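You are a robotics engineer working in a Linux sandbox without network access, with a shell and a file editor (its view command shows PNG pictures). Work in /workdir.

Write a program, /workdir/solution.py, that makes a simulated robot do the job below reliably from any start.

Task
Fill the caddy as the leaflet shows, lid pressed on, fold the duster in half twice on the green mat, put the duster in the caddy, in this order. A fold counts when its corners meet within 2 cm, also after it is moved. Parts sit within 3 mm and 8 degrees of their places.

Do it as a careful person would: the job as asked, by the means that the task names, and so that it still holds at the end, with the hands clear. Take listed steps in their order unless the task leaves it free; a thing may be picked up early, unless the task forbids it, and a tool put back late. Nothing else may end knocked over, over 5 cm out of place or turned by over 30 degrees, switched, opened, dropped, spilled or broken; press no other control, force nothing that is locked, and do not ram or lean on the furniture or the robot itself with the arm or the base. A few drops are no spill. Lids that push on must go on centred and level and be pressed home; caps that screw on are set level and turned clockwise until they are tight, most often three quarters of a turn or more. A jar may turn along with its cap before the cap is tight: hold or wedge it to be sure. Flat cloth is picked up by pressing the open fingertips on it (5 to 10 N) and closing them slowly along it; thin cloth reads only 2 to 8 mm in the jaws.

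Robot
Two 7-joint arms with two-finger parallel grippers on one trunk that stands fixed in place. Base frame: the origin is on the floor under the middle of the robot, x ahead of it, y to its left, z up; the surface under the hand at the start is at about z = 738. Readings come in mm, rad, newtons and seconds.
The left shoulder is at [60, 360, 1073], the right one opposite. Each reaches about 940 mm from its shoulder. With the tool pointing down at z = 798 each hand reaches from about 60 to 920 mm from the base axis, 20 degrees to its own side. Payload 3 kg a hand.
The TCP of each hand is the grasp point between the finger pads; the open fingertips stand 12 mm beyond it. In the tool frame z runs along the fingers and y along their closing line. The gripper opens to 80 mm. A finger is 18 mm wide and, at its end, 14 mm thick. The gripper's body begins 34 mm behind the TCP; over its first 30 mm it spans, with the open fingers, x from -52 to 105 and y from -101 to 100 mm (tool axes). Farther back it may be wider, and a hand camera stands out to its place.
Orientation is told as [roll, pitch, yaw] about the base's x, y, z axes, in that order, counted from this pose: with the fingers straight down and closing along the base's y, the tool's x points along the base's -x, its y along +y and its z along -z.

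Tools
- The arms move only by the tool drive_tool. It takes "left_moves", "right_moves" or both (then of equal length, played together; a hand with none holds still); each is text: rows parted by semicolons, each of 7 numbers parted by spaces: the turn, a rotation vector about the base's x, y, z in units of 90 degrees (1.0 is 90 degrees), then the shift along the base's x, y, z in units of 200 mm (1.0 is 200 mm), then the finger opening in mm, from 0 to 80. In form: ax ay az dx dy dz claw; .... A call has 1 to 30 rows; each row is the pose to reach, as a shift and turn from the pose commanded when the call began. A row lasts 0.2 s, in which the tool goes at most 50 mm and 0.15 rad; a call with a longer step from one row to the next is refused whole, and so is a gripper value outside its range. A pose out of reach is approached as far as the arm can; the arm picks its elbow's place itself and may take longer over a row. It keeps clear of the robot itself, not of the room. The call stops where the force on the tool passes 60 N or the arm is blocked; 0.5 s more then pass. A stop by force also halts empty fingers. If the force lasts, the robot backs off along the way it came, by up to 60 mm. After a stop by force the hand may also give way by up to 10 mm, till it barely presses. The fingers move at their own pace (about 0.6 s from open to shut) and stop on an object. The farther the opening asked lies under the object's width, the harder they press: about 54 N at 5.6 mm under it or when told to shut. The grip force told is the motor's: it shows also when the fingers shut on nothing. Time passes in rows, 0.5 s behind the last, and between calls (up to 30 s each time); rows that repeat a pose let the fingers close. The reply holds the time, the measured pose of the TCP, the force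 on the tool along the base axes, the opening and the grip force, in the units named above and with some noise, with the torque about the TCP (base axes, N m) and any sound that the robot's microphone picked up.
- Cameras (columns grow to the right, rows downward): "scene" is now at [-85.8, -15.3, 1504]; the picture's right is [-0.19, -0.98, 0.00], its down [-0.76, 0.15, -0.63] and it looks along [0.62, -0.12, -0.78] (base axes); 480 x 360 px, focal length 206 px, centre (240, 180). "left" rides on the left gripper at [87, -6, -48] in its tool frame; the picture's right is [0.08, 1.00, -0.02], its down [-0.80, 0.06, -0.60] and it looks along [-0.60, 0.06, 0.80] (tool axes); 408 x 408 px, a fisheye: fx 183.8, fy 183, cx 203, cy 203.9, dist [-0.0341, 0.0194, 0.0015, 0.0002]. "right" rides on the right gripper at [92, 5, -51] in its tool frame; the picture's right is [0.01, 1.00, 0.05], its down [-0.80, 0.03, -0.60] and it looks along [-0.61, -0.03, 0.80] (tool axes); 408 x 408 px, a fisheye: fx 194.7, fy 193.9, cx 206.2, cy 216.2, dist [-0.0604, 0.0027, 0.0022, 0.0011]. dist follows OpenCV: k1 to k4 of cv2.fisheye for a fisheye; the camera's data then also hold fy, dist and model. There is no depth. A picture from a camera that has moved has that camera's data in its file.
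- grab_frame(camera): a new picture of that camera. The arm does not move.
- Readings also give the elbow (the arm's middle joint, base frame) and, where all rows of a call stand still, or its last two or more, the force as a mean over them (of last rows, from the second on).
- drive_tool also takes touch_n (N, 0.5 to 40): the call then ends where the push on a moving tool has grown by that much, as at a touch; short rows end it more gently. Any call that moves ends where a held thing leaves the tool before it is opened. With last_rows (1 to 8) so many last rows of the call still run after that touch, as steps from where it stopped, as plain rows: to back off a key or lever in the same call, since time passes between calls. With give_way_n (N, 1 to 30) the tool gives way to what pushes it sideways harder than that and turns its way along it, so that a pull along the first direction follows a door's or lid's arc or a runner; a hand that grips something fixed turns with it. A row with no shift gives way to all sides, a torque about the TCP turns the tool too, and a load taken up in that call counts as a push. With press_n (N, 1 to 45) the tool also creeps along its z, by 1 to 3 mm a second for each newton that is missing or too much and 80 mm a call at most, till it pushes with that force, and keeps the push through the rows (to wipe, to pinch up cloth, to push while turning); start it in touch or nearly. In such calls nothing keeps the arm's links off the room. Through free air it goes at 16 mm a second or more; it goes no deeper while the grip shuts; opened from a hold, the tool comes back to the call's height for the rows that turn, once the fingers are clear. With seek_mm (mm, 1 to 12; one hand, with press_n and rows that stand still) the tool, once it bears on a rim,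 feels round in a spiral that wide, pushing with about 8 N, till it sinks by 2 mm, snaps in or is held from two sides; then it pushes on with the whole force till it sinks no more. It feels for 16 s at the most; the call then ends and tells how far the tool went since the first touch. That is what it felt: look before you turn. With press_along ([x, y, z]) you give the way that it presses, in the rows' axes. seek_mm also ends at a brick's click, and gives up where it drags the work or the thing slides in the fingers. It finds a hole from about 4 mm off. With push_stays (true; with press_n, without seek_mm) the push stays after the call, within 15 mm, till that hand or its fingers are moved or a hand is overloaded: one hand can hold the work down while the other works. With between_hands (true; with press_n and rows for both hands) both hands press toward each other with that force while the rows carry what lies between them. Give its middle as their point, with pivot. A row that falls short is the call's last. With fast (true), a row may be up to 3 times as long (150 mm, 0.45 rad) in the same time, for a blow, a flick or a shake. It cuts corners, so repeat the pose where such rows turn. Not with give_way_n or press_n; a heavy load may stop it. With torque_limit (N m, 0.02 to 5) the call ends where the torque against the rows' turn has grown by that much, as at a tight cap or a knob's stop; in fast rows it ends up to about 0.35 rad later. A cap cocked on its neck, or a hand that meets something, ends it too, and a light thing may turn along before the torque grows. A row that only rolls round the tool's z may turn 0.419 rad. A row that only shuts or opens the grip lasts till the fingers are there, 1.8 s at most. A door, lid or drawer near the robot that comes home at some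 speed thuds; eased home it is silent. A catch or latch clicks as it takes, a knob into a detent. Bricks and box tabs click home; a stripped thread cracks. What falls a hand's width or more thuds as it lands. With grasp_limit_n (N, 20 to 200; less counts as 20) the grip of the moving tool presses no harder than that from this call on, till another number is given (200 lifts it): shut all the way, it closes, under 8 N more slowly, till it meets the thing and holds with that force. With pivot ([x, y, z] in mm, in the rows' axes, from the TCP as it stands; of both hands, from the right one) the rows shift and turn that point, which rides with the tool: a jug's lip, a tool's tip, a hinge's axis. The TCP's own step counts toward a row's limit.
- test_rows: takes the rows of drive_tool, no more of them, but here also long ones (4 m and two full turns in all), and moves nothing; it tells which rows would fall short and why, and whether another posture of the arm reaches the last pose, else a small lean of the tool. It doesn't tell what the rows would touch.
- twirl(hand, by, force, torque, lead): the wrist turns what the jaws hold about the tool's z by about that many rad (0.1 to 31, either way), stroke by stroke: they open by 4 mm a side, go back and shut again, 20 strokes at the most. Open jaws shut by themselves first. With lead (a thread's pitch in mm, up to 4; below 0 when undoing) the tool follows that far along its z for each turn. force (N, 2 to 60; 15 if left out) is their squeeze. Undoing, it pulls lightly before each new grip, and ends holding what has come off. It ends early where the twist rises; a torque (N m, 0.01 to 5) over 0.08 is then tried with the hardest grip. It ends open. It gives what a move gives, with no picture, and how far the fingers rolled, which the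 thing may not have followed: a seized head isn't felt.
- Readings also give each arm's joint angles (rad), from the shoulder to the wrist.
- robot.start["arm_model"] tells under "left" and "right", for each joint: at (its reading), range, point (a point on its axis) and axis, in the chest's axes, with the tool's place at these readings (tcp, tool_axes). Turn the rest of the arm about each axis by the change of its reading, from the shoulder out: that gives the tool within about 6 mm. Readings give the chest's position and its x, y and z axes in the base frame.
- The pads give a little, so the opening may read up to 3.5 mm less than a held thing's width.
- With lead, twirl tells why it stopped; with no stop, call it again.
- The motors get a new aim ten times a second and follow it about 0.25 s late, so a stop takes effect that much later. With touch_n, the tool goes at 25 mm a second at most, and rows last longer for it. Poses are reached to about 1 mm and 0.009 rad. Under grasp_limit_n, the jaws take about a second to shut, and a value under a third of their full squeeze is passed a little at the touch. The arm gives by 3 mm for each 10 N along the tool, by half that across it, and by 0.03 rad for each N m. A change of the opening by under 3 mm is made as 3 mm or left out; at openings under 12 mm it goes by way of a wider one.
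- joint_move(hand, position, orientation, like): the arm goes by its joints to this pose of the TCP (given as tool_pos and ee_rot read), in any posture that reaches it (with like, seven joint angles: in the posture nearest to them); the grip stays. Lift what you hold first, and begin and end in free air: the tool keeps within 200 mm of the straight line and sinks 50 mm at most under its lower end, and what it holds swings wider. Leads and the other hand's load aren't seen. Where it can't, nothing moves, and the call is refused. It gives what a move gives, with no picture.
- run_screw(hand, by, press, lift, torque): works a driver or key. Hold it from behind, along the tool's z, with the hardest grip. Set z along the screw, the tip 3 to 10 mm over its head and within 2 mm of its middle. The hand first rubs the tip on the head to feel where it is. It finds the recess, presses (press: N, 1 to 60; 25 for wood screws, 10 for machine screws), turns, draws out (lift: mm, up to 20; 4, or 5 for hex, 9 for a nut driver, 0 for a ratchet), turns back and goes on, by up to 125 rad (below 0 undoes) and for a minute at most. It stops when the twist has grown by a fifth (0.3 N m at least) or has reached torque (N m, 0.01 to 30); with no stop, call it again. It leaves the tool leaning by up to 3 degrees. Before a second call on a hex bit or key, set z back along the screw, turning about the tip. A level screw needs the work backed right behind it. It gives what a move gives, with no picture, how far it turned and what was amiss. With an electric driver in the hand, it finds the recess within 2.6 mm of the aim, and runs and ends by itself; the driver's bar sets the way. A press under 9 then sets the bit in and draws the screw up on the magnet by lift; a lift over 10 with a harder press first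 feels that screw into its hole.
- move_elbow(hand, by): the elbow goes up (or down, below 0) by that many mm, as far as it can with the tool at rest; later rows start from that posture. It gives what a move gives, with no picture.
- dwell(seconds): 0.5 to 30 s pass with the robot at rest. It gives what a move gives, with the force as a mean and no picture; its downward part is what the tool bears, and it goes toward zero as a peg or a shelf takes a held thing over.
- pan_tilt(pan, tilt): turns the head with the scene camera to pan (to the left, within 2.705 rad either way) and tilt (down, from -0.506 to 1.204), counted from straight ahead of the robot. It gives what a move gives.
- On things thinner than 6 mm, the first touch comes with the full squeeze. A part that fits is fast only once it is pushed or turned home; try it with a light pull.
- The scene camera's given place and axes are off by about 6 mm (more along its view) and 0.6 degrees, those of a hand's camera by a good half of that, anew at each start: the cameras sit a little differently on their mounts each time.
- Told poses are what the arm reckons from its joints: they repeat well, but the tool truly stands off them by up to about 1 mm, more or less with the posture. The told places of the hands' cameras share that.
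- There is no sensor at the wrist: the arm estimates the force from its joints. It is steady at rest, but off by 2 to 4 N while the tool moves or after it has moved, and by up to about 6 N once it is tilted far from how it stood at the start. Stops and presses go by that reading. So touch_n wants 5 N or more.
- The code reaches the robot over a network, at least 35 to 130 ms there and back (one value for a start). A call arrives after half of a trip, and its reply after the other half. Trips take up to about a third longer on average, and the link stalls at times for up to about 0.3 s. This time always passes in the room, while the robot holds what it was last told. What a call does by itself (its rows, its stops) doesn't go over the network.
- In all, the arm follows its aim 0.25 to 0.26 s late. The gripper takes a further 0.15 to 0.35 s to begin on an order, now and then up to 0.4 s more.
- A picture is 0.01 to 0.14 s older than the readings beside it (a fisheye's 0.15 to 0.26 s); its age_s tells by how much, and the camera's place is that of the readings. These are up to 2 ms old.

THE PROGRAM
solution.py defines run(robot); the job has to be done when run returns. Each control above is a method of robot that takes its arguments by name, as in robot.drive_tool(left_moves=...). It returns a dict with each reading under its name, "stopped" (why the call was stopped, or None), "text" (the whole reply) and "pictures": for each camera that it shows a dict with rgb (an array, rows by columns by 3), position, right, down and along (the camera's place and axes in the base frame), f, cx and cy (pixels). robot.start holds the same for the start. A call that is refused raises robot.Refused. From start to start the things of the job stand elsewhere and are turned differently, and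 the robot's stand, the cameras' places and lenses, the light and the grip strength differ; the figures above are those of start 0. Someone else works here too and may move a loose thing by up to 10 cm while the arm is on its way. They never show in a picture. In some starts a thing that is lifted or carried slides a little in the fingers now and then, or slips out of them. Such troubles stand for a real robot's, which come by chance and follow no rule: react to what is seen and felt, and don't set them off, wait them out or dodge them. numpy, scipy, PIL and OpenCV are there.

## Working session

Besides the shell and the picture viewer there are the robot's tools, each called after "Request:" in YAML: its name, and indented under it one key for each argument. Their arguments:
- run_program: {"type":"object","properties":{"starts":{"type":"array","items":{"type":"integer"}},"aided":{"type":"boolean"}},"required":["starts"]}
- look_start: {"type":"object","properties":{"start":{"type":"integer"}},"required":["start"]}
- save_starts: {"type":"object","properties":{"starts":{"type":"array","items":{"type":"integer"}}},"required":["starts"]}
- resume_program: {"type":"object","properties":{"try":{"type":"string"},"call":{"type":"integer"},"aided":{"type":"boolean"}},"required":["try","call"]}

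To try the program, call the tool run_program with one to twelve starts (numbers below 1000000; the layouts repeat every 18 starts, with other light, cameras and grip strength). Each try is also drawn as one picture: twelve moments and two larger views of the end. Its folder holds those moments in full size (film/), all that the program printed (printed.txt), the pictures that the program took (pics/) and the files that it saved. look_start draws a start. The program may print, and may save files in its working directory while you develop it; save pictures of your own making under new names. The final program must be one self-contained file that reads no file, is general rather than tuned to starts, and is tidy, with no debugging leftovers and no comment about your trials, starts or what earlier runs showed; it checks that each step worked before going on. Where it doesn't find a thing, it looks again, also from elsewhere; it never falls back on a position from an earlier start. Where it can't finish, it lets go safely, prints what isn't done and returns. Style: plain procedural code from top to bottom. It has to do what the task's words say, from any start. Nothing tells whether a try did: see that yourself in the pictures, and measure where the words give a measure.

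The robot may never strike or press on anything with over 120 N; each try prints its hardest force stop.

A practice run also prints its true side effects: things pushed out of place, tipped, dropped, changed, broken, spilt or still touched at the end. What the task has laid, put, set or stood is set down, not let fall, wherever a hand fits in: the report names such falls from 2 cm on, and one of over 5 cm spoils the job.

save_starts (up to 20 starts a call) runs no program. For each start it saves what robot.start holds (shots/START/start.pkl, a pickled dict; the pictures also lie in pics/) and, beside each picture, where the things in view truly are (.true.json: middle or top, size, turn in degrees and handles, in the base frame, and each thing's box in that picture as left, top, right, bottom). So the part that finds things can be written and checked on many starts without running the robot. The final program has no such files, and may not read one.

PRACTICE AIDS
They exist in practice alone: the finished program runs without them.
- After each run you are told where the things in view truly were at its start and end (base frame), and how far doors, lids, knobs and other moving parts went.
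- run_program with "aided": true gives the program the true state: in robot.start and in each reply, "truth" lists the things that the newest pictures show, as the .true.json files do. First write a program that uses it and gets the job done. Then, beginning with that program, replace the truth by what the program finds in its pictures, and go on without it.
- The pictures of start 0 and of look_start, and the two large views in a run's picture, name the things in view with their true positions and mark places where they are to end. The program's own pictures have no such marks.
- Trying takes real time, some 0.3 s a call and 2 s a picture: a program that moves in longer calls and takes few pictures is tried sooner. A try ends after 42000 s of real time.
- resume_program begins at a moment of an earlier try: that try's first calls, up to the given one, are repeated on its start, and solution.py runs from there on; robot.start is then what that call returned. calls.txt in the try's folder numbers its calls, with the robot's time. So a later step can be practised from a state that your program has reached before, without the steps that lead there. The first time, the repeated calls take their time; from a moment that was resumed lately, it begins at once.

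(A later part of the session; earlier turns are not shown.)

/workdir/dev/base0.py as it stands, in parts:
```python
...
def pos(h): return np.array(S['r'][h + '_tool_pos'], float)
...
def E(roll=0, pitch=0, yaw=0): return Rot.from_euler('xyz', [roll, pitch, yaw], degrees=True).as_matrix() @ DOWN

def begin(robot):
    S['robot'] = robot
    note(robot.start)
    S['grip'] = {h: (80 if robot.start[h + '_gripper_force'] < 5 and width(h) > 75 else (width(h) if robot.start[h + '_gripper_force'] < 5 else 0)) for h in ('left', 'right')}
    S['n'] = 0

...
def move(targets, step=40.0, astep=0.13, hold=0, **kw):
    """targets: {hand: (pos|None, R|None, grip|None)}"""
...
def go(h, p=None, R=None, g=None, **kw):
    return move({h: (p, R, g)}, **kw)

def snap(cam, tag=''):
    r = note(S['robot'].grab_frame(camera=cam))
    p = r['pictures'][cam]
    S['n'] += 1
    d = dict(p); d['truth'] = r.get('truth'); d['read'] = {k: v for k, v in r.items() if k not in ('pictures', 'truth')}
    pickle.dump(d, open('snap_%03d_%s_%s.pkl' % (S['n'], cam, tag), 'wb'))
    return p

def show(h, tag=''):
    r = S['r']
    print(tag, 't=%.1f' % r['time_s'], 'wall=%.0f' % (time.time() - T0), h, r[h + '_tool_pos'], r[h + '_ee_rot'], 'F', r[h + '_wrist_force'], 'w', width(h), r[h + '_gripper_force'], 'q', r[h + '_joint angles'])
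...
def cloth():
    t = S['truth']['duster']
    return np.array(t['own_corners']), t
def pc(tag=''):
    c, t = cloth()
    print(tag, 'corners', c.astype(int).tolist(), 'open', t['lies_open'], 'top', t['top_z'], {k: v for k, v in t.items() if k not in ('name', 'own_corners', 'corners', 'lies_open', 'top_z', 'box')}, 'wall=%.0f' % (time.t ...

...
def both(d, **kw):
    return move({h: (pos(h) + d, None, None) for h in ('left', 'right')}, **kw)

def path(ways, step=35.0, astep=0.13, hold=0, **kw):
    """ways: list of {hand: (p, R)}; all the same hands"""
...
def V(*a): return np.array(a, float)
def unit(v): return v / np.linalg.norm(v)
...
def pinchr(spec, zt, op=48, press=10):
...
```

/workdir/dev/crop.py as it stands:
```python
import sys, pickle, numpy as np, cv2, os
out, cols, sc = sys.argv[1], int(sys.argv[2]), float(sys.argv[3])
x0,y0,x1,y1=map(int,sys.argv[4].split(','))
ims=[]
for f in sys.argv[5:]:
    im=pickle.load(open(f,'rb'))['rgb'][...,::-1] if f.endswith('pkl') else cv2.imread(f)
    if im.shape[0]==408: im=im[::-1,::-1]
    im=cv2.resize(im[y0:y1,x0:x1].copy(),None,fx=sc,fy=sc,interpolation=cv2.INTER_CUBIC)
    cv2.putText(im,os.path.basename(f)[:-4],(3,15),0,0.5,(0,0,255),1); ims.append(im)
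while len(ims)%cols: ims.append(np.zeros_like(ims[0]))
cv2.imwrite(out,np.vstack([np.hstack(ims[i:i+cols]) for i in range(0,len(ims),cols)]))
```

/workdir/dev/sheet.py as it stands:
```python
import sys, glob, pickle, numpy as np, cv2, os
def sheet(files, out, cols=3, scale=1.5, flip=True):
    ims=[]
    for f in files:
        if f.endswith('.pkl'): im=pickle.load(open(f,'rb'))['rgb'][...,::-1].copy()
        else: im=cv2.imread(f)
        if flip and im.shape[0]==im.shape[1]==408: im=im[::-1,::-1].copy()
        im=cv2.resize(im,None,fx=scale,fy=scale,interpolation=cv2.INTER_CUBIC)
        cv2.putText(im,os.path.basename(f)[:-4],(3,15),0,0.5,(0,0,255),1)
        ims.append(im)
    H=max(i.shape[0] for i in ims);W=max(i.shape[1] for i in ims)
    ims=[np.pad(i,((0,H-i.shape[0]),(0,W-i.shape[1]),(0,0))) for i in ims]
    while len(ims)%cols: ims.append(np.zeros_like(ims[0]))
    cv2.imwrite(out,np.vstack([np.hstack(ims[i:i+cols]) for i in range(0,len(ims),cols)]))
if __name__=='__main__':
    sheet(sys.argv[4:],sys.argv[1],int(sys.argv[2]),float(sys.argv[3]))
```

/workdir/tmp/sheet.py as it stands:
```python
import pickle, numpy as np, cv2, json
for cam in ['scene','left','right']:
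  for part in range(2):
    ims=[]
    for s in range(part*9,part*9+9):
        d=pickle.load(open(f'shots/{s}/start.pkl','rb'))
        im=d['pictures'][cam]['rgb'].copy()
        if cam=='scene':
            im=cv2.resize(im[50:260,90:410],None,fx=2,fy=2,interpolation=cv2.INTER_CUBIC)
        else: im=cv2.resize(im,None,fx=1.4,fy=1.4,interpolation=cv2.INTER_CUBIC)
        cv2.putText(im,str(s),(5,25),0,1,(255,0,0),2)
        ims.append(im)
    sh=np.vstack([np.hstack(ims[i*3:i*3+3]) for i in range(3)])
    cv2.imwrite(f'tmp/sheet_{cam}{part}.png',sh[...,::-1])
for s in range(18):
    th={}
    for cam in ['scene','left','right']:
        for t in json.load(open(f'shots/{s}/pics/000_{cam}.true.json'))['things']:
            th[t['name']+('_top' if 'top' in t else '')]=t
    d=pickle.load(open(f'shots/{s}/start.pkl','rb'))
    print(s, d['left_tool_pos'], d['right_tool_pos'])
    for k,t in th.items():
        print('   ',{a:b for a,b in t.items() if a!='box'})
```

Request:
resume_program:
  try: "018_start0"
  call: 111
  aided: true

```text
start 0: the program ran to its end; ended at 177 s after 33 calls; force stops 0; side effects: none; picture: runs/020_start0/film.png
truly, at the start (base frame, mm): wax tin middle [774.0, 75.0, 757.0], turned 113.0 degrees; wax brush middle [653.0, 185.0, 747.0], turned 169.0 degrees; tin lid middle [744.0, 258.0, 743.0], turned 63.0 degrees; duster middle [500.0, 203.0, 754.0], its own corners [[593.0, 241.0, 739.0], [589.0, 159.0, 752.0], [394.0, 193.0, 738.0], [473.0, 301.0, 738.0]], 27% lying open; green mat top [699.0, -129.0, 738.0], turned -92.0 degrees; caddy top [583.0, -429.0, 743.0], turned -85.0 degrees; caddy middle [548.0, -432.0, 752.0], turned -85.0 degrees; waxing caddy leaflet middle [848.0, -241.0, 865.0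], turned -85.0 degrees
truly, at the end (base frame, mm): wax tin middle [774.0, 75.0, 757.0], turned 113.0 degrees; wax brush middle [653.0, 185.0, 747.0], turned 169.0 degrees; tin lid middle [744.0, 258.0, 743.0], turned 63.0 degrees; duster middle [521.0, -58.0, 741.0], its own corners [[469.0, -195.0, 743.0], [485.0, -210.0, 738.0], [424.0, 57.0, 739.0], [419.0, 49.0, 750.0]], 46% lying open; green mat top [699.0, -129.0, 738.0], turned -92.0 degrees; caddy top [583.0, -429.0, 743.0], turned -85.0 degrees; caddy middle [548.0, -432.0, 752.0], turned -85.0 degrees; ladder rung middle [466.0, -655.0, 848.0], turned -92.0 degrees; ladder rung middle [529.0, -657.0, 848.0], turned -92.0 degrees; waxing caddy leaflet middle [848.0, -241.0, 865.0], turned -85.0 degrees; ladder rung middle [591.0, -660.0, 848.0], turned -92.0 degrees; rung stand middle [529.0, -657.0, 753.0], turned -2.0 degrees
pinch took 3.4 left [423.4  70.1 751.7] w 2.0 54.4 [-0.6 -4.8  8.2]
pinch took 3.4 right [ 433.3 -176.8  751.5] w 2.3 53.9 [-2.7  4.6  3.9]
  short left 5
  short right 4
far corners [[407, -189, 1040], [437, -207, 796], [418, 77, 765], [423, 68, 1050]] open 0.14 top 1051.0 {'centre': [436.0, -54.0, 919.0]} wall=47 t 153.7
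half corners [[667, -188, 811], [492, -219, 738], [456, 72, 738], [682, 67, 821]] open 0.75 top 821.0 {'centre': [606.0, -58.0, 755.0]} wall=58 t 157.5
over corners [[501, -188, 776], [493, -218, 738], [446, 71, 739], [516, 68, 786]] open 0.5 top 787.0 {'centre': [546.0, -55.0, 747.0]} wall=67 t 159.8
  short left 11
  short right 10
placed corners [[491, -209, 752], [494, -218, 738], [434, 68, 743], [458, 57, 765]] open 0.45 top 765.0 {'centre': [527.0, -58.0, 742.0]} wall=75 t 161.7
released corners [[491, -208, 750], [494, -217, 738], [435, 67, 739], [442, 56, 763]] open 0.46 top 763.0 {'centre': [527.0, -58.0, 741.0]} wall=86 t 165.8
 t=171.7 wall=95 left [453.8, 68.9, 752.8] [0.003, 0.001, -0.791] F [0.6, 1.0, 2.9] w 30.0 0.1 q [0.33, 0.525, 0.239, 2.363, -0.433, 0.293, 0.164]
 t=171.7 wall=95 right [507.0, -204.6, 752.8] [0.0, -0.007, 0.789] F [0.2, 0.5, 4.6] w 29.9 0.2 q [0.147, 0.487, 0.138, 2.433, -0.271, 0.227, -0.257]
ironed corners [[469, -195, 743], [485, -210, 738], [424, 57, 739], [419, 49, 750]] open 0.46 top 755.0 {'centre': [521.0, -58.0, 741.0]} wall=98 t 172.7
 corners [[469, -195, 743], [485, -210, 738], [424, 57, 739], [419, 49, 750]] open 0.46 top 755.0 {'centre': [521.0, -58.0, 741.0]} wall=101 t 176.6
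```

```bash
cd /workdir && python dev/sheet.py tmp/a.png 4 1 $(ls runs/020_start0/snap_*.pkl | grep -v scene | tail -9 | grep -v 008_right); grep -n "" runs/020_start0/calls.txt | tail -18
```

```text
127:127 159.9 s grab_frame
128:128 159.9 s grab_frame
129:129 161.7 s drive_tool
130:130 161.7 s grab_frame
131:131 164.8 s drive_tool
132:132 165.8 s drive_tool
133:133 165.8 s grab_frame
134:134 165.9 s grab_frame
135:135 168.0 s drive_tool
136:136 169.6 s drive_tool
137:137 171.7 s drive_tool
138:138 172.7 s drive_tool
139:139 172.7 s grab_frame
140:140 172.7 s grab_frame
141:141 174.7 s drive_tool
142:142 176.6 s drive_tool
143:143 176.7 s grab_frame
144:144 176.7 s grab_frame
```

View /workdir/tmp/a.png

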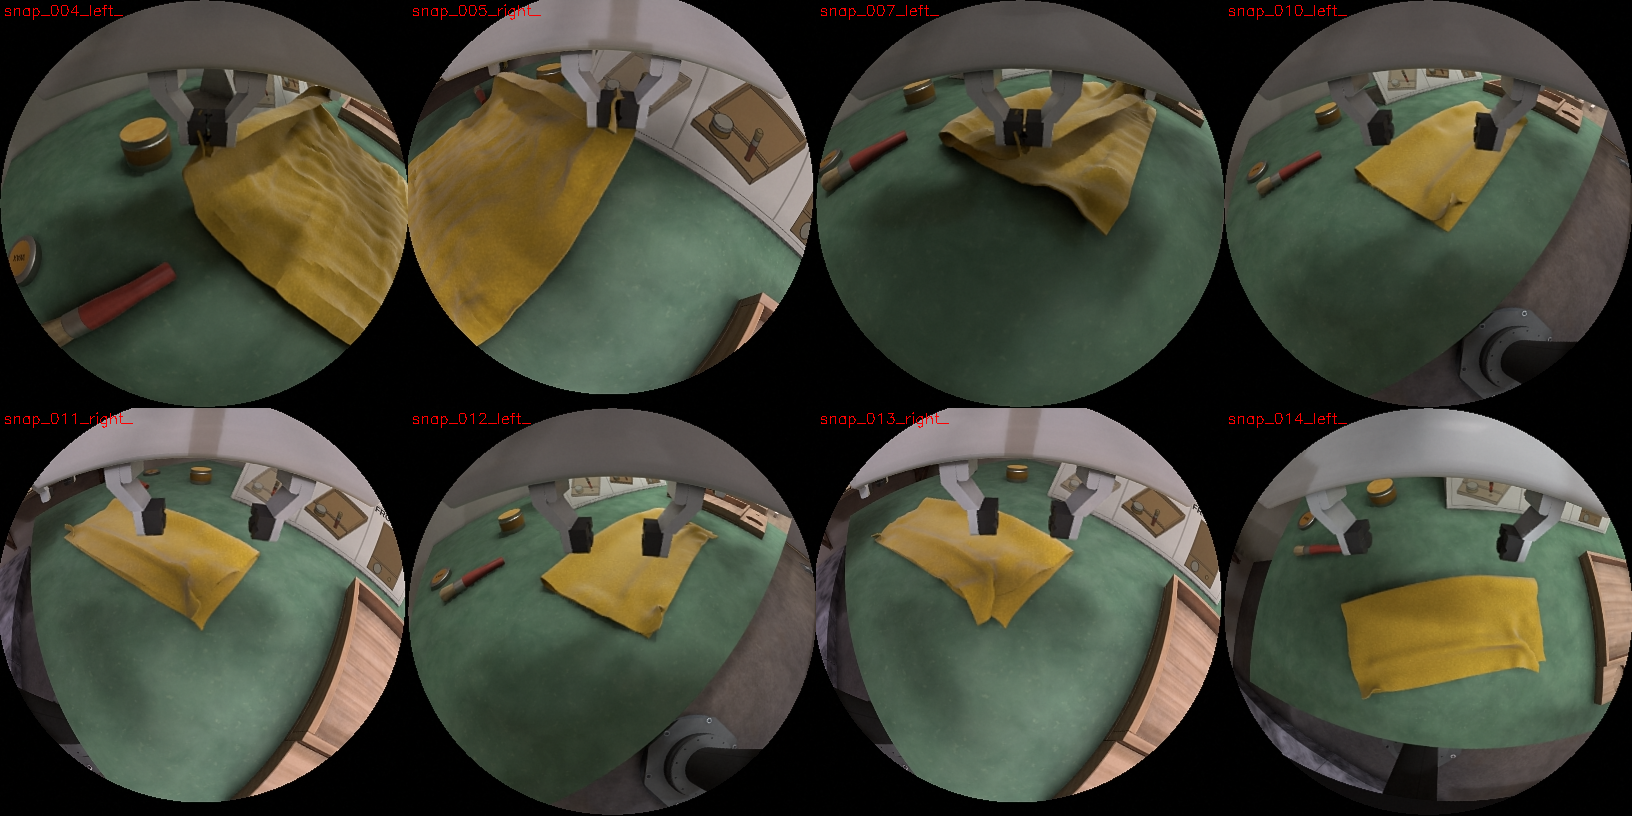

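```bash
cd /workdir && cat dev/base0.py > solution.py && cat >> solution.py <<'EOF'

def run(robot):
    begin(robot)
    snap('left'); c, _ = cloth()
    u = unit((c[1] - c[2]) * V(1, 1, 0)); v = V(-u[1], u[0], 0)
    a = np.degrees(np.arctan2(u[1], u[0]))
    print('u', u, a)
    p = c[2] + 22 * u + 55 * v
    pinchr({'left': (p, E(0, 0, a))}, 738); snap('left'); pc('pinched')
    go('right', [380, -120, 900], E(0, 0, 45), 80); snap('right')
    p = pos('left')
    def W(s, z): return {'left': (p + s * u + V(0, 0, z), E(0, 0, a))}
    path([W(10, 60)], hold=2); snap('right'); snap('left'); pc('lifted')
    go('right', [330, -250, 900], E(0, 0, 45), 80)
    path([W(120, 260), W(140, 300)], hold=3); snap('right'); snap('left'); pc('hang')
    path([W(140, 280), W(-70, 80), W(-110, 55)], step=25, hold=1); snap('right'); snap('left'); pc('laid')
    c, _ = cloth()
    t = c[1] - 20 * u + 55 * v; t[2] = 759
    path([{'left': (t - 90 * u + V(0, 0, 55), None)}, {'left': (t - 40 * u + V(0, 0, 30), None)}], step=25, hold=2); snap('right'); snap('left'); pc('over')
    c, _ = cloth()
    t = pos('left') + (c[0] + c[1] - c[2] - c[3]) / 2; t[2] = 759
    path([{'left': (t + V(0, 0, 8), None)}, {'left': (t, None)}], step=15, hold=2); snap('right'); pc('placed')
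    go('left', g=50, hold=1)
    go('left', t + V(0, 0, 80)); snap('left'); pc('released')
    go('right', [450, -350, 1000], E(), 80)
    go('left', [560, -40, 900], E(0, 25, 0), 80); snap('left'); pc(); snap('scene')
EOF
```

```text
(no output)
```

Request:
resume_program:
  try: "020_start0"
  call: 144
  aided: true

```text
start 0: the program ran to its end; ended at 213 s after 29 calls; force stops 0; side effects: none; picture: runs/021_start0/film.png
truly, at the start (base frame, mm): wax tin middle [774.0, 75.0, 757.0], turned 113.0 degrees; wax brush middle [653.0, 185.0, 747.0], turned 169.0 degrees; tin lid middle [744.0, 258.0, 743.0], turned 63.0 degrees; duster middle [500.0, 203.0, 754.0], its own corners [[593.0, 241.0, 739.0], [589.0, 159.0, 752.0], [394.0, 193.0, 738.0], [473.0, 301.0, 738.0]], 27% lying open; green mat top [699.0, -129.0, 738.0], turned -92.0 degrees; caddy top [583.0, -429.0, 743.0], turned -85.0 degrees; caddy middle [548.0, -432.0, 752.0], turned -85.0 degrees; waxing caddy leaflet middle [848.0, -241.0, 865.0], turned -85.0 degrees
truly, at the end (base frame, mm): wax tin middle [774.0, 75.0, 757.0], turned 113.0 degrees; wax brush middle [653.0, 185.0, 747.0], turned 169.0 degrees; tin lid middle [744.0, 258.0, 743.0], turned 63.0 degrees; duster middle [499.0, -64.0, 744.0], its own corners [[412.0, -115.0, 742.0], [475.0, -87.0, 738.0], [435.0, -56.0, 746.0], [430.0, -79.0, 748.0]], 21% lying open; green mat top [699.0, -129.0, 738.0], turned -92.0 degrees; caddy top [583.0, -429.0, 743.0], turned -85.0 degrees; caddy middle [548.0, -432.0, 752.0], turned -85.0 degrees; ladder rung middle [466.0, -655.0, 848.0], turned -92.0 degrees; ladder rung middle [529.0, -657.0, 848.0], turned -92.0 degrees; waxing caddy leaflet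 middle [848.0, -241.0, 865.0], turned -85.0 degrees; ladder rung middle [591.0, -660.0, 848.0], turned -92.0 degrees; rung stand middle [529.0, -657.0, 753.0], turned -2.0 degrees
u [ 0.22272566 -0.97488116 -0.        ] -77.13082532733104
pinch took 2.9 left [484.6  47.4 752.4] w 4.2 54.0 [1.1 0.7 9.7]
pinched corners [[473, -202, 744], [490, -214, 738], [444, 60, 738], [441, 52, 744]] open 0.41 top 758.0 {'centre': [518.0, -57.0, 742.0]} wall=100 t 183.4
  short left 5
lifted corners [[473, -202, 745], [491, -214, 738], [471, 61, 752], [458, 37, 760]] open 0.36 top 813.0 {'centre': [515.0, -59.0, 758.0]} wall=117 t 186.9
hang corners [[464, -108, 831], [484, -124, 811], [495, -66, 999], [495, -86, 1001]] open 0.12 top 1058.0 {'centre': [523.0, -120.0, 951.0]} wall=135 t 191.9
laid corners [[430, -82, 740], [480, -54, 738], [445, 178, 752], [435, 152, 759]] open 0.36 top 813.0 {'centre': [487.0, 60.0, 757.0]} wall=147 t 195.8
over corners [[429, -82, 741], [480, -54, 738], [479, 28, 765], [480, 13, 758]] open 0.22 top 795.0 {'centre': [512.0, 1.0, 753.0]} wall=156 t 198.4
placed corners [[413, -115, 740], [475, -87, 738], [448, -54, 752], [452, -73, 755]] open 0.2 top 768.0 {'centre': [499.0, -64.0, 745.0]} wall=164 t 201.0
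released corners [[412, -115, 742], [475, -87, 738], [435, -56, 746], [430, -79, 748]] open 0.21 top 765.0 {'centre': [499.0, -64.0, 744.0]} wall=198 t 207.8
 corners [[412, -115, 742], [475, -87, 738], [435, -56, 746], [430, -79, 748]] open 0.21 top 765.0 {'centre': [499.0, -64.0, 744.0]} wall=201 t 212.5
```

```bash
cd /workdir && python dev/sheet.py tmp/a.png 5 0.9 $(ls runs/021_start0/snap_*.pkl | grep -v scene | tail -15)
```

```text
(no output)
```

View /workdir/tmp/a.png

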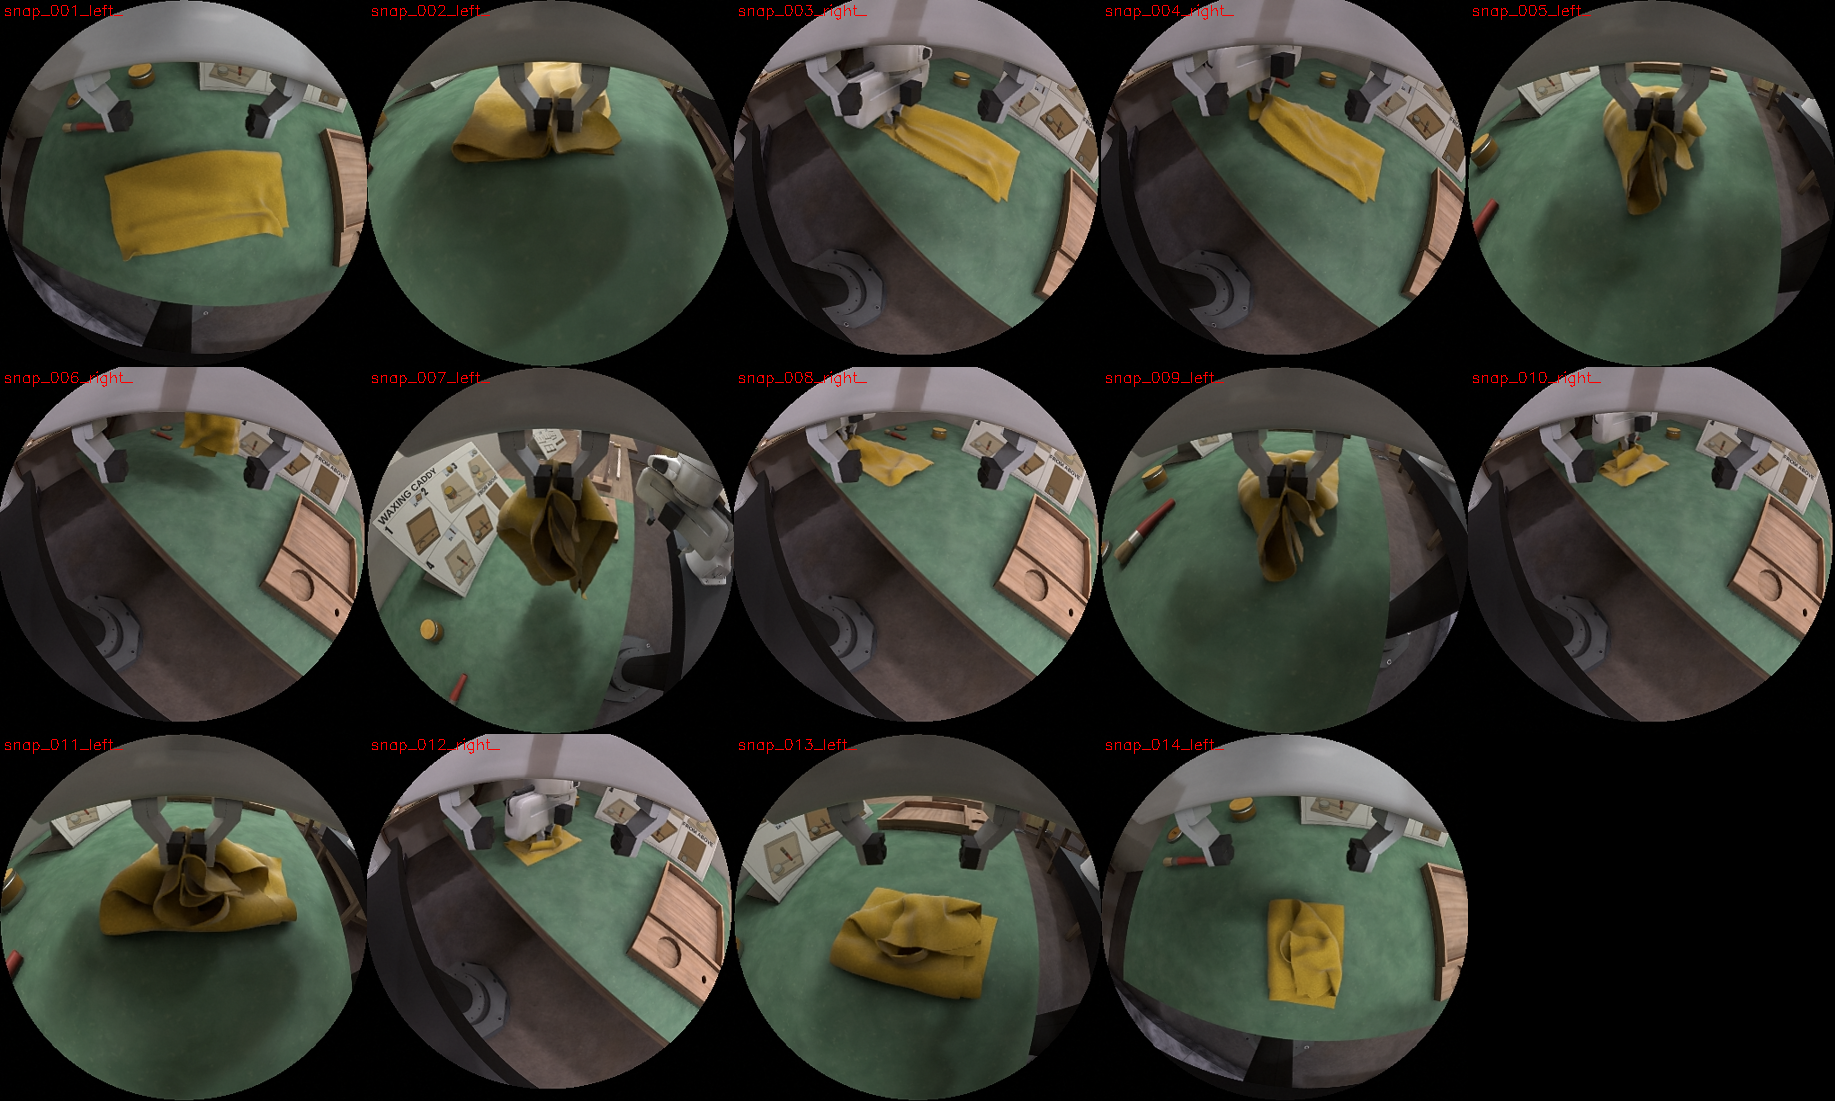

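```bash
cd /workdir && cat >> dev/base0.py <<'EOF'

def linefold(a, b, zt, half, centre, yaw2, side, inset=14, lean=0, op=48):
    """a: left end, b: right end of the fold line; lay toward side * normal"""
    u = unit((b - a) * V(1, 1, 0)); yaw = np.degrees(np.arctan2(u[1], u[0]))
    a = a + inset * u; b = b - inset * u
    RL, RR = E(0, -lean, yaw), E(0, -lean, yaw + 180)
    move({'left': (a - 40 * u + V(0, 0, 130), E(0, -lean, yaw / 2), op), 'right': (b + 40 * u + V(0, -80, 130), E(0, -lean, (yaw + 180) / 2), op)})
    move({'left': (a - 40 * u + V(0, 0, 130), RL, op), 'right': (b + 40 * u + V(0, 0, 130), RR, op)})
    pinchr({'left': (a, RL), 'right': (b, RR)}, zt, op); snap('left'); snap('right'); pc('pinched'); show('left'); show('right')
    d = np.linalg.norm((pos('left') - pos('right'))[:2]) / 2; m = (a + b) / 2
    def W(m, z, yaw, roll=0):
        u = V(np.cos(np.radians(yaw)), np.sin(np.radians(yaw)), 0); m = V(m[0], m[1], zt + z)
        T = Rot.from_rotvec(u * np.radians(roll)).as_matrix()
        return {'left': (m - d * u, T @ E(0, -lean, yaw)), 'right': (m + d * u, T @ E(0, -lean, yaw + 180))}
    n = side * V(-np.sin(np.radians(yaw2)), np.cos(np.radians(yaw2)), 0)
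    s = centre - n * (half / 2 + 40)
    path([W(m, half + 30, yaw), W(s, half + 30, yaw2)], step=25, hold=4); snap('left'); snap('right'); pc('hang')
    path([W(s + 30 * n, half + 5, yaw2), W(s + (30 + half * 0.8) * n, 45, yaw2, -side * 15), W(s + (40 + half) * n, 21, yaw2, -side * 20)], step=20, hold=2); snap('left'); snap('right'); pc('laid')
    move({'left': (None, None, 25), 'right': (None, None, 25)}, hold=1)
    both([0, 0, 80]); snap('left'); snap('right'); pc('released')
EOF
cat dev/base0.py > solution.py && cat >> solution.py <<'EOF'

def run(robot):
    begin(robot)
    snap('left'); c, _ = cloth(); pc()
    linefold((c[2] + c[3]) / 2, (c[0] + c[1]) / 2, 738, 145, V(540, -60, 0), -70, 1)
    go('right', [450, -350, 1000], E(), 80)
    go('left', [560, -40, 900], E(0, 25, 0), 80); snap('left'); pc(); snap('scene')
EOF
```

```text
(no output)
```

Request:
resume_program:
  try: "018_start0"
  call: 111
  aided: true

```text
start 0: the program ran to its end; ended at 162 s after 22 calls; force stops 0; side effects: none; picture: runs/022_start0/film.png
truly, at the start (base frame, mm): wax tin middle [774.0, 75.0, 757.0], turned 113.0 degrees; wax brush middle [653.0, 185.0, 747.0], turned 169.0 degrees; tin lid middle [744.0, 258.0, 743.0], turned 63.0 degrees; duster middle [500.0, 203.0, 754.0], its own corners [[593.0, 241.0, 739.0], [589.0, 159.0, 752.0], [394.0, 193.0, 738.0], [473.0, 301.0, 738.0]], 27% lying open; green mat top [699.0, -129.0, 738.0], turned -92.0 degrees; caddy top [583.0, -429.0, 743.0], turned -85.0 degrees; caddy middle [548.0, -432.0, 752.0], turned -85.0 degrees; waxing caddy leaflet middle [848.0, -241.0, 865.0], turned -85.0 degrees
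truly, at the end (base frame, mm): wax tin middle [774.0, 75.0, 757.0], turned 113.0 degrees; wax brush middle [653.0, 185.0, 747.0], turned 169.0 degrees; tin lid middle [744.0, 258.0, 743.0], turned 63.0 degrees; duster middle [546.0, -49.0, 740.0], its own corners [[534.0, -211.0, 739.0], [528.0, -204.0, 738.0], [445.0, 78.0, 740.0], [444.0, 49.0, 765.0]], 50% lying open; green mat top [699.0, -129.0, 738.0], turned -92.0 degrees; caddy top [583.0, -429.0, 743.0], turned -85.0 degrees; caddy middle [548.0, -432.0, 752.0], turned -85.0 degrees; ladder rung middle [466.0, -655.0, 848.0], turned -92.0 degrees; ladder rung middle [529.0, -657.0, 848.0], turned -92.0 degrees; waxing caddy leaflet middle [848.0, -241.0, 865.0], turned -85.0 degrees; ladder rung middle [591.0, -660.0, 848.0], turned -92.0 degrees; rung stand middle [529.0, -657.0, 753.0], turned -2.0 degrees
 corners [[417, -194, 738], [687, -177, 754], [681, 99, 750], [417, 79, 766]] open 0.9 top 766.0 {'centre': [546.0, -44.0, 740.0]} wall=0 t 134.9
pinch took 3.4 left [550.5  74.2 751.8] w 2.3 51.9 [-1.4 -0.2  9.5]
pinch took 3.4 right [ 553.1 -170.5  751.7] w 2.3 48.8 [-1.7  2.4  8.4]
pinched corners [[435, -192, 738], [678, -182, 742], [662, 109, 745], [441, 80, 766]] open 0.81 top 766.0 {'centre': [549.0, -42.0, 740.0]} wall=18 t 145.2
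 t=145.2 wall=18 left [550.5, 74.2, 751.8] [0.007, -0.004, -1.564] F [-1.4, -0.2, 9.5] w 2.3 51.9 q [0.147, 0.675, 0.34, 2.087, -0.503, 0.449, -0.689]
 t=145.2 wall=18 right [553.1, -170.5, 751.7] [-0.009, -0.007, 1.59] F [-1.7, 2.4, 8.4] w 2.3 48.8 q [0.148, 0.578, 0.178, 2.248, -0.288, 0.328, -1.019]
  short left 6
  short right 6
hang corners [[472, -232, 769], [480, -218, 763], [399, 61, 785], [369, 20, 769]] open 0.11 top 909.0 {'centre': [430.0, -90.0, 833.0]} wall=31 t 149.4
laid corners [[534, -211, 738], [528, -204, 738], [445, 78, 740], [446, 48, 766]] open 0.48 top 766.0 {'centre': [546.0, -49.0, 741.0]} wall=44 t 153.1
released corners [[534, -211, 739], [528, -204, 738], [445, 78, 740], [444, 49, 765]] open 0.5 top 765.0 {'centre': [546.0, -49.0, 740.0]} wall=51 t 155.6
 corners [[534, -211, 739], [528, -204, 738], [445, 78, 740], [444, 49, 765]] open 0.5 top 765.0 {'centre': [546.0, -49.0, 740.0]} wall=55 t 161.8
```

```bash
cd /workdir && python dev/sheet.py tmp/a.png 5 0.9 $(ls runs/022_start0/snap_*.pkl | grep -v scene | tail -15)
```

```text
(no output)
```

View /workdir/tmp/a.png

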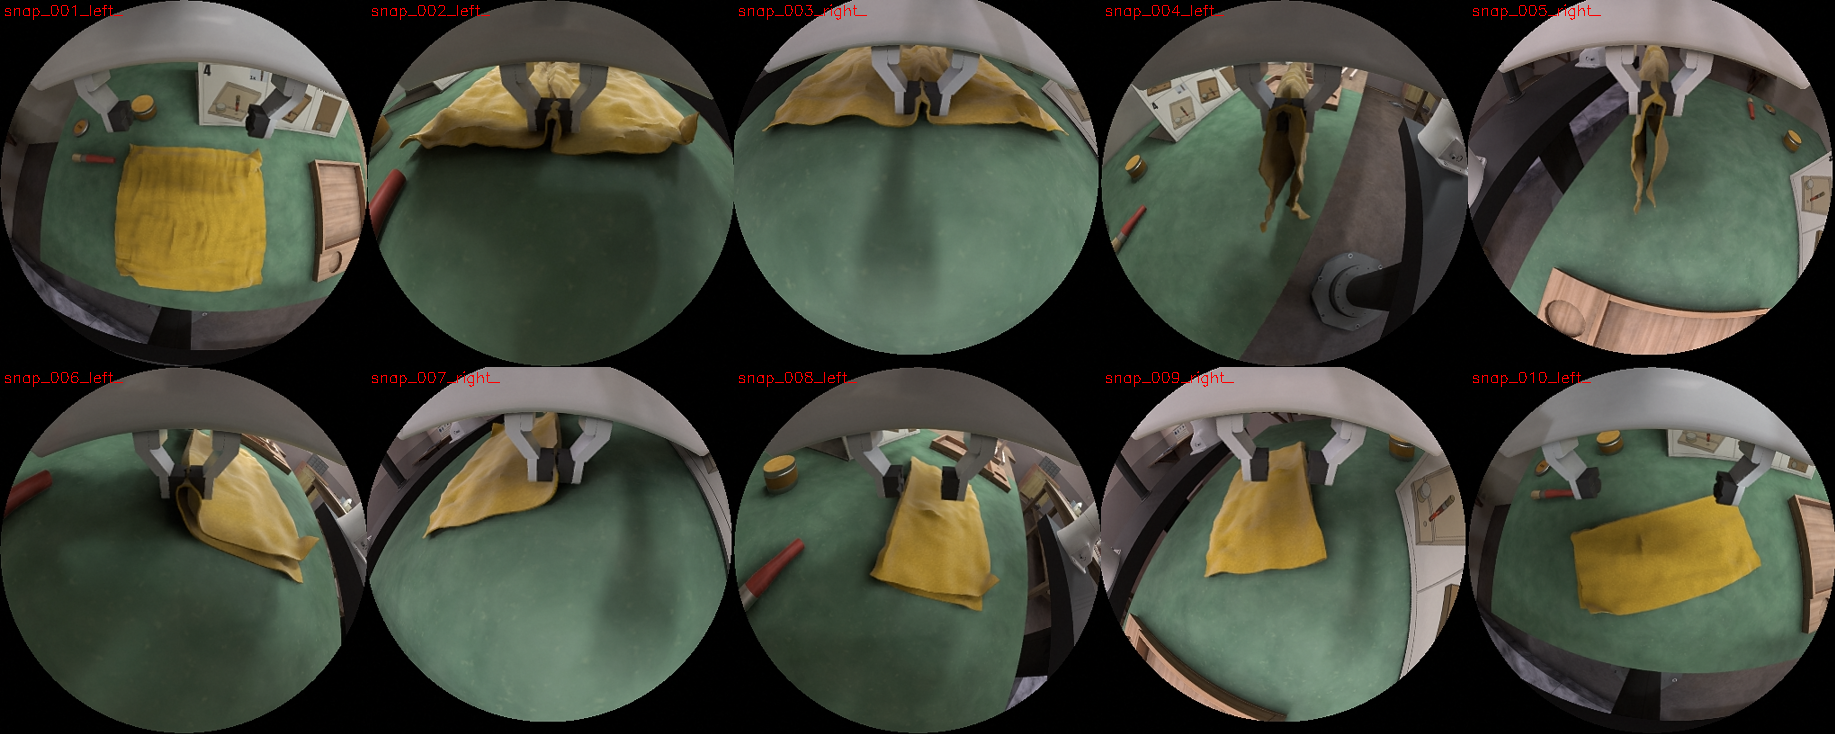

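```bash
cd /workdir && cat dev/base0.py > solution.py && cat >> solution.py <<'EOF'

def run(robot):
    begin(robot)
    snap('left'); c, _ = cloth(); pc()
    b = (c[2] + (c[0] + c[1]) / 2) / 2; u = unit((c[2] - c[1]) * V(1, 1, 0)); a = b + 143 * V(u[1], -u[0], 0)
    go('left', [600, 100, 950], E(0, 0, -100))
    linefold(a, b, 738, 148, V(540, -100, 0), -110, 1, lean=8)
    go('right', [450, -350, 1000], E(), 80)
    go('left', [560, -80, 880], E(0, 25, 0), 80); snap('left'); pc(); snap('scene')
EOF
python - <<'EOF'
s=open('/workdir/solution.py').read()
s=s.replace("    move({'left': (a - 40 * u + V(0, 0, 130), E(0, -lean, yaw / 2), op), 'right': (b + 40 * u + V(0, -80, 130), E(0, -lean, (yaw + 180) / 2), op)})\n","    move({'left': (a - 20 * u + V(0, 40, 130), RL, op)})\n").replace("a - 40 * u","a - 20 * u")
open('/workdir/solution.py','w').write(s)
EOF
```

```text
(no output)
```

Request:
resume_program:
  try: "022_start0"
  call: 133
  aided: true

```text
start 0: the program ran to its end; ended at 193 s after 23 calls; force stops 0; side effects: none; picture: runs/023_start0/film.png
truly, at the start (base frame, mm): wax tin middle [774.0, 75.0, 757.0], turned 113.0 degrees; wax brush middle [653.0, 185.0, 747.0], turned 169.0 degrees; tin lid middle [744.0, 258.0, 743.0], turned 63.0 degrees; duster middle [500.0, 203.0, 754.0], its own corners [[593.0, 241.0, 739.0], [589.0, 159.0, 752.0], [394.0, 193.0, 738.0], [473.0, 301.0, 738.0]], 27% lying open; green mat top [699.0, -129.0, 738.0], turned -92.0 degrees; caddy top [583.0, -429.0, 743.0], turned -85.0 degrees; caddy middle [548.0, -432.0, 752.0], turned -85.0 degrees; waxing caddy leaflet middle [848.0, -241.0, 865.0], turned -85.0 degrees
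truly, at the end (base frame, mm): wax tin middle [774.0, 75.0, 757.0], turned 113.0 degrees; wax brush middle [653.0, 185.0, 747.0], turned 169.0 degrees; tin lid middle [744.0, 258.0, 743.0], turned 63.0 degrees; duster middle [548.0, -120.0, 743.0], its own corners [[479.0, -176.0, 739.0], [459.0, -146.0, 738.0], [453.0, -149.0, 743.0], [475.0, -180.0, 758.0]], 26% lying open; green mat top [699.0, -129.0, 738.0], turned -92.0 degrees; caddy top [583.0, -429.0, 743.0], turned -85.0 degrees; caddy middle [548.0, -432.0, 752.0], turned -85.0 degrees; waxing caddy leaflet middle [848.0, -241.0, 865.0], turned -85.0 degrees; ladder rung middle [466.0, -655.0, 848.0], turned -92.0 degrees; ladder rung middle [529.0, -657.0, 848.0], turned -92.0 degrees; ladder rung middle [591.0, -660.0, 848.0], turned -92.0 degrees; rung stand middle [529.0, -657.0, 753.0], turned -2.0 degrees
 corners [[534, -211, 739], [528, -204, 738], [445, 78, 740], [444, 49, 765]] open 0.5 top 765.0 {'centre': [546.0, -49.0, 740.0]} wall=48 t 161.8
pinch took 3.4 left [611.2 -28.9 751.7] w 2.3 47.5 [ 0.   0.3 11.3]
pinch took 3.4 right [503.7 -58.7 753.5] w 3.0 48.3 [-1.8  1.6  9.3]
pinched corners [[522, -190, 740], [520, -184, 738], [450, 59, 739], [449, 29, 764]] open 0.43 top 764.0 {'centre': [546.0, -49.0, 741.0]} wall=70 t 176.0
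 t=176.0 wall=70 left [611.2, -28.9, 751.7] [0.002, -0.138, -2.857] F [0.0, 0.3, 11.3] w 2.3 47.5 q [-0.117, 1.211, 0.916, 1.508, -0.93, 1.019, -1.82]
 t=176.0 wall=70 right [503.7, -58.7, 753.5] [0.005, -0.143, 0.286] F [-1.8, 1.6, 9.3] w 3.0 48.3 q [0.374, 0.583, 0.145, 2.269, -0.607, 0.183, 0.794]
  short left 6
  short right 7
hang corners [[412, -150, 775], [408, -129, 761], [403, -127, 760], [377, -134, 795]] open 0.08 top 914.0 {'centre': [426.0, -76.0, 837.0]} wall=90 t 180.4
laid corners [[479, -176, 739], [460, -146, 738], [453, -150, 743], [476, -180, 759]] open 0.25 top 763.0 {'centre': [548.0, -121.0, 743.0]} wall=107 t 184.2
released corners [[479, -176, 739], [459, -146, 738], [453, -149, 743], [475, -180, 758]] open 0.26 top 761.0 {'centre': [548.0, -120.0, 743.0]} wall=113 t 186.6
 corners [[479, -176, 739], [459, -146, 738], [453, -149, 743], [475, -180, 758]] open 0.26 top 761.0 {'centre': [548.0, -120.0, 743.0]} wall=117 t 192.9
```

```bash
cd /workdir && python dev/sheet.py tmp/a.png 5 0.9 $(ls runs/023_start0/snap_*.pkl | grep -v scene | tail -15)
```

```text
(no output)
```

View /workdir/tmp/a.png

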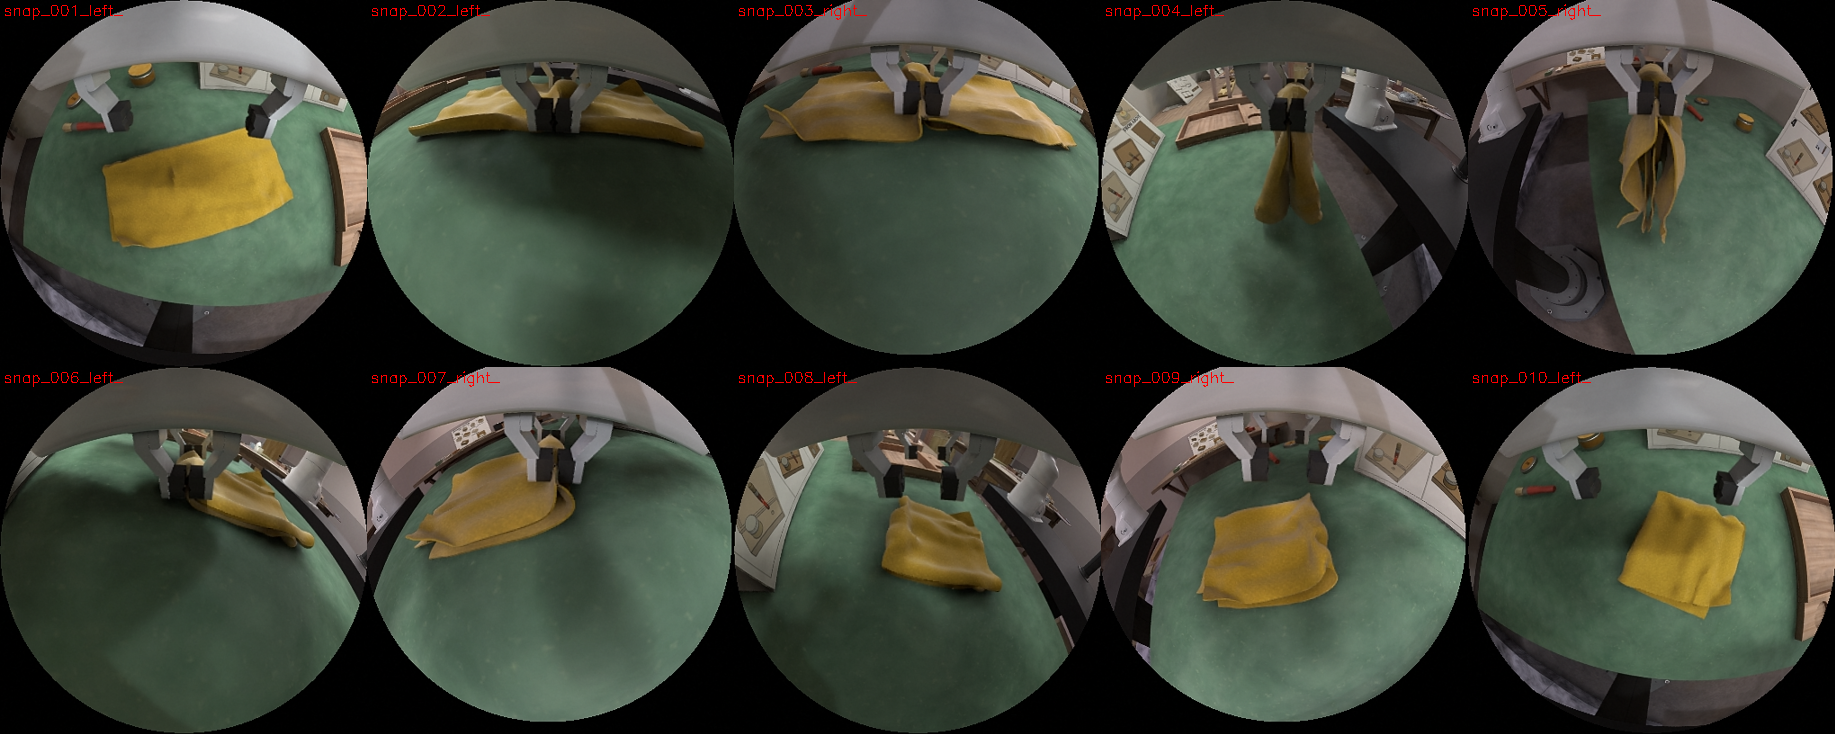

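```bash
cd /workdir && sed -i 's/-110, 1, lean=8)/-110, 1, lean=4, op=66)/' solution.py
```

```text
(no output)
```

Request:
resume_program:
  try: "022_start0"
  call: 133
  aided: true

```text
start 0: the program ran to its end; ended at 193 s after 23 calls; force stops 0; side effects: none; picture: runs/024_start0/film.png
truly, at the start (base frame, mm): wax tin middle [774.0, 75.0, 757.0], turned 113.0 degrees; wax brush middle [653.0, 185.0, 747.0], turned 169.0 degrees; tin lid middle [744.0, 258.0, 743.0], turned 63.0 degrees; duster middle [500.0, 203.0, 754.0], its own corners [[593.0, 241.0, 739.0], [589.0, 159.0, 752.0], [394.0, 193.0, 738.0], [473.0, 301.0, 738.0]], 27% lying open; green mat top [699.0, -129.0, 738.0], turned -92.0 degrees; caddy top [583.0, -429.0, 743.0], turned -85.0 degrees; caddy middle [548.0, -432.0, 752.0], turned -85.0 degrees; waxing caddy leaflet middle [848.0, -241.0, 865.0], turned -85.0 degrees
truly, at the end (base frame, mm): wax tin middle [774.0, 75.0, 757.0], turned 113.0 degrees; wax brush middle [653.0, 185.0, 747.0], turned 169.0 degrees; tin lid middle [744.0, 258.0, 743.0], turned 63.0 degrees; duster middle [558.0, -115.0, 743.0], its own corners [[533.0, -160.0, 738.0], [471.0, -129.0, 739.0], [459.0, -138.0, 742.0], [483.0, -181.0, 742.0]], 27% lying open; green mat top [699.0, -129.0, 738.0], turned -92.0 degrees; caddy top [583.0, -429.0, 743.0], turned -85.0 degrees; caddy middle [548.0, -432.0, 752.0], turned -85.0 degrees; waxing caddy leaflet middle [848.0, -241.0, 865.0], turned -85.0 degrees; ladder rung middle [466.0, -655.0, 848.0], turned -92.0 degrees; ladder rung middle [529.0, -657.0, 848.0], turned -92.0 degrees; ladder rung middle [591.0, -660.0, 848.0], turned -92.0 degrees; rung stand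 middle [529.0, -657.0, 753.0], turned -2.0 degrees
 corners [[534, -211, 739], [528, -204, 738], [445, 78, 740], [444, 49, 765]] open 0.5 top 765.0 {'centre': [546.0, -49.0, 740.0]} wall=0 t 161.8
pinch took 3.9 left [611.6 -29.4 751.7] w 3.0 54.1 [ 1.  -3.1  7.4]
pinch took 3.9 right [503.4 -60.9 753.5] w 3.2 53.8 [-0.9 -0.9  7.4]
pinched corners [[529, -184, 740], [529, -180, 738], [457, 54, 740], [448, 8, 758]] open 0.4 top 768.0 {'centre': [550.0, -50.0, 742.0]} wall=25 t 176.9
 t=176.9 wall=25 left [611.6, -29.4, 751.7] [0.011, -0.07, -2.861] F [1.0, -3.1, 7.4] w 3.0 54.1 q [-0.281, 1.491, 1.241, 1.522, -1.396, 1.243, -1.672]
 t=176.9 wall=25 right [503.4, -60.9, 753.5] [0.0, -0.075, 0.283] F [-0.9, -0.9, 7.4] w 3.2 53.8 q [0.342, 0.583, 0.194, 2.251, -0.473, 0.271, 0.672]
  short left 6
  short right 5
hang corners [[435, -128, 771], [421, -109, 764], [414, -113, 762], [379, -120, 808]] open 0.08 top 924.0 {'centre': [431.0, -66.0, 846.0]} wall=44 t 181.4
  short left 6
laid corners [[534, -161, 738], [472, -130, 739], [460, -138, 741], [489, -184, 742]] open 0.24 top 775.0 {'centre': [558.0, -115.0, 746.0]} wall=63 t 185.0
released corners [[533, -160, 738], [471, -129, 739], [459, -138, 742], [483, -181, 742]] open 0.27 top 764.0 {'centre': [558.0, -115.0, 743.0]} wall=70 t 187.1
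 corners [[533, -160, 738], [471, -129, 739], [459, -138, 742], [483, -181, 742]] open 0.27 top 764.0 {'centre': [558.0, -115.0, 743.0]} wall=74 t 193.3
```

```bash
cd /workdir && python dev/crop.py tmp/a.png 3 2 54,30,354,250 $(ls runs/024_start0/snap_*.pkl | grep -v scene | tail -9)
```

```text
(no output)
```

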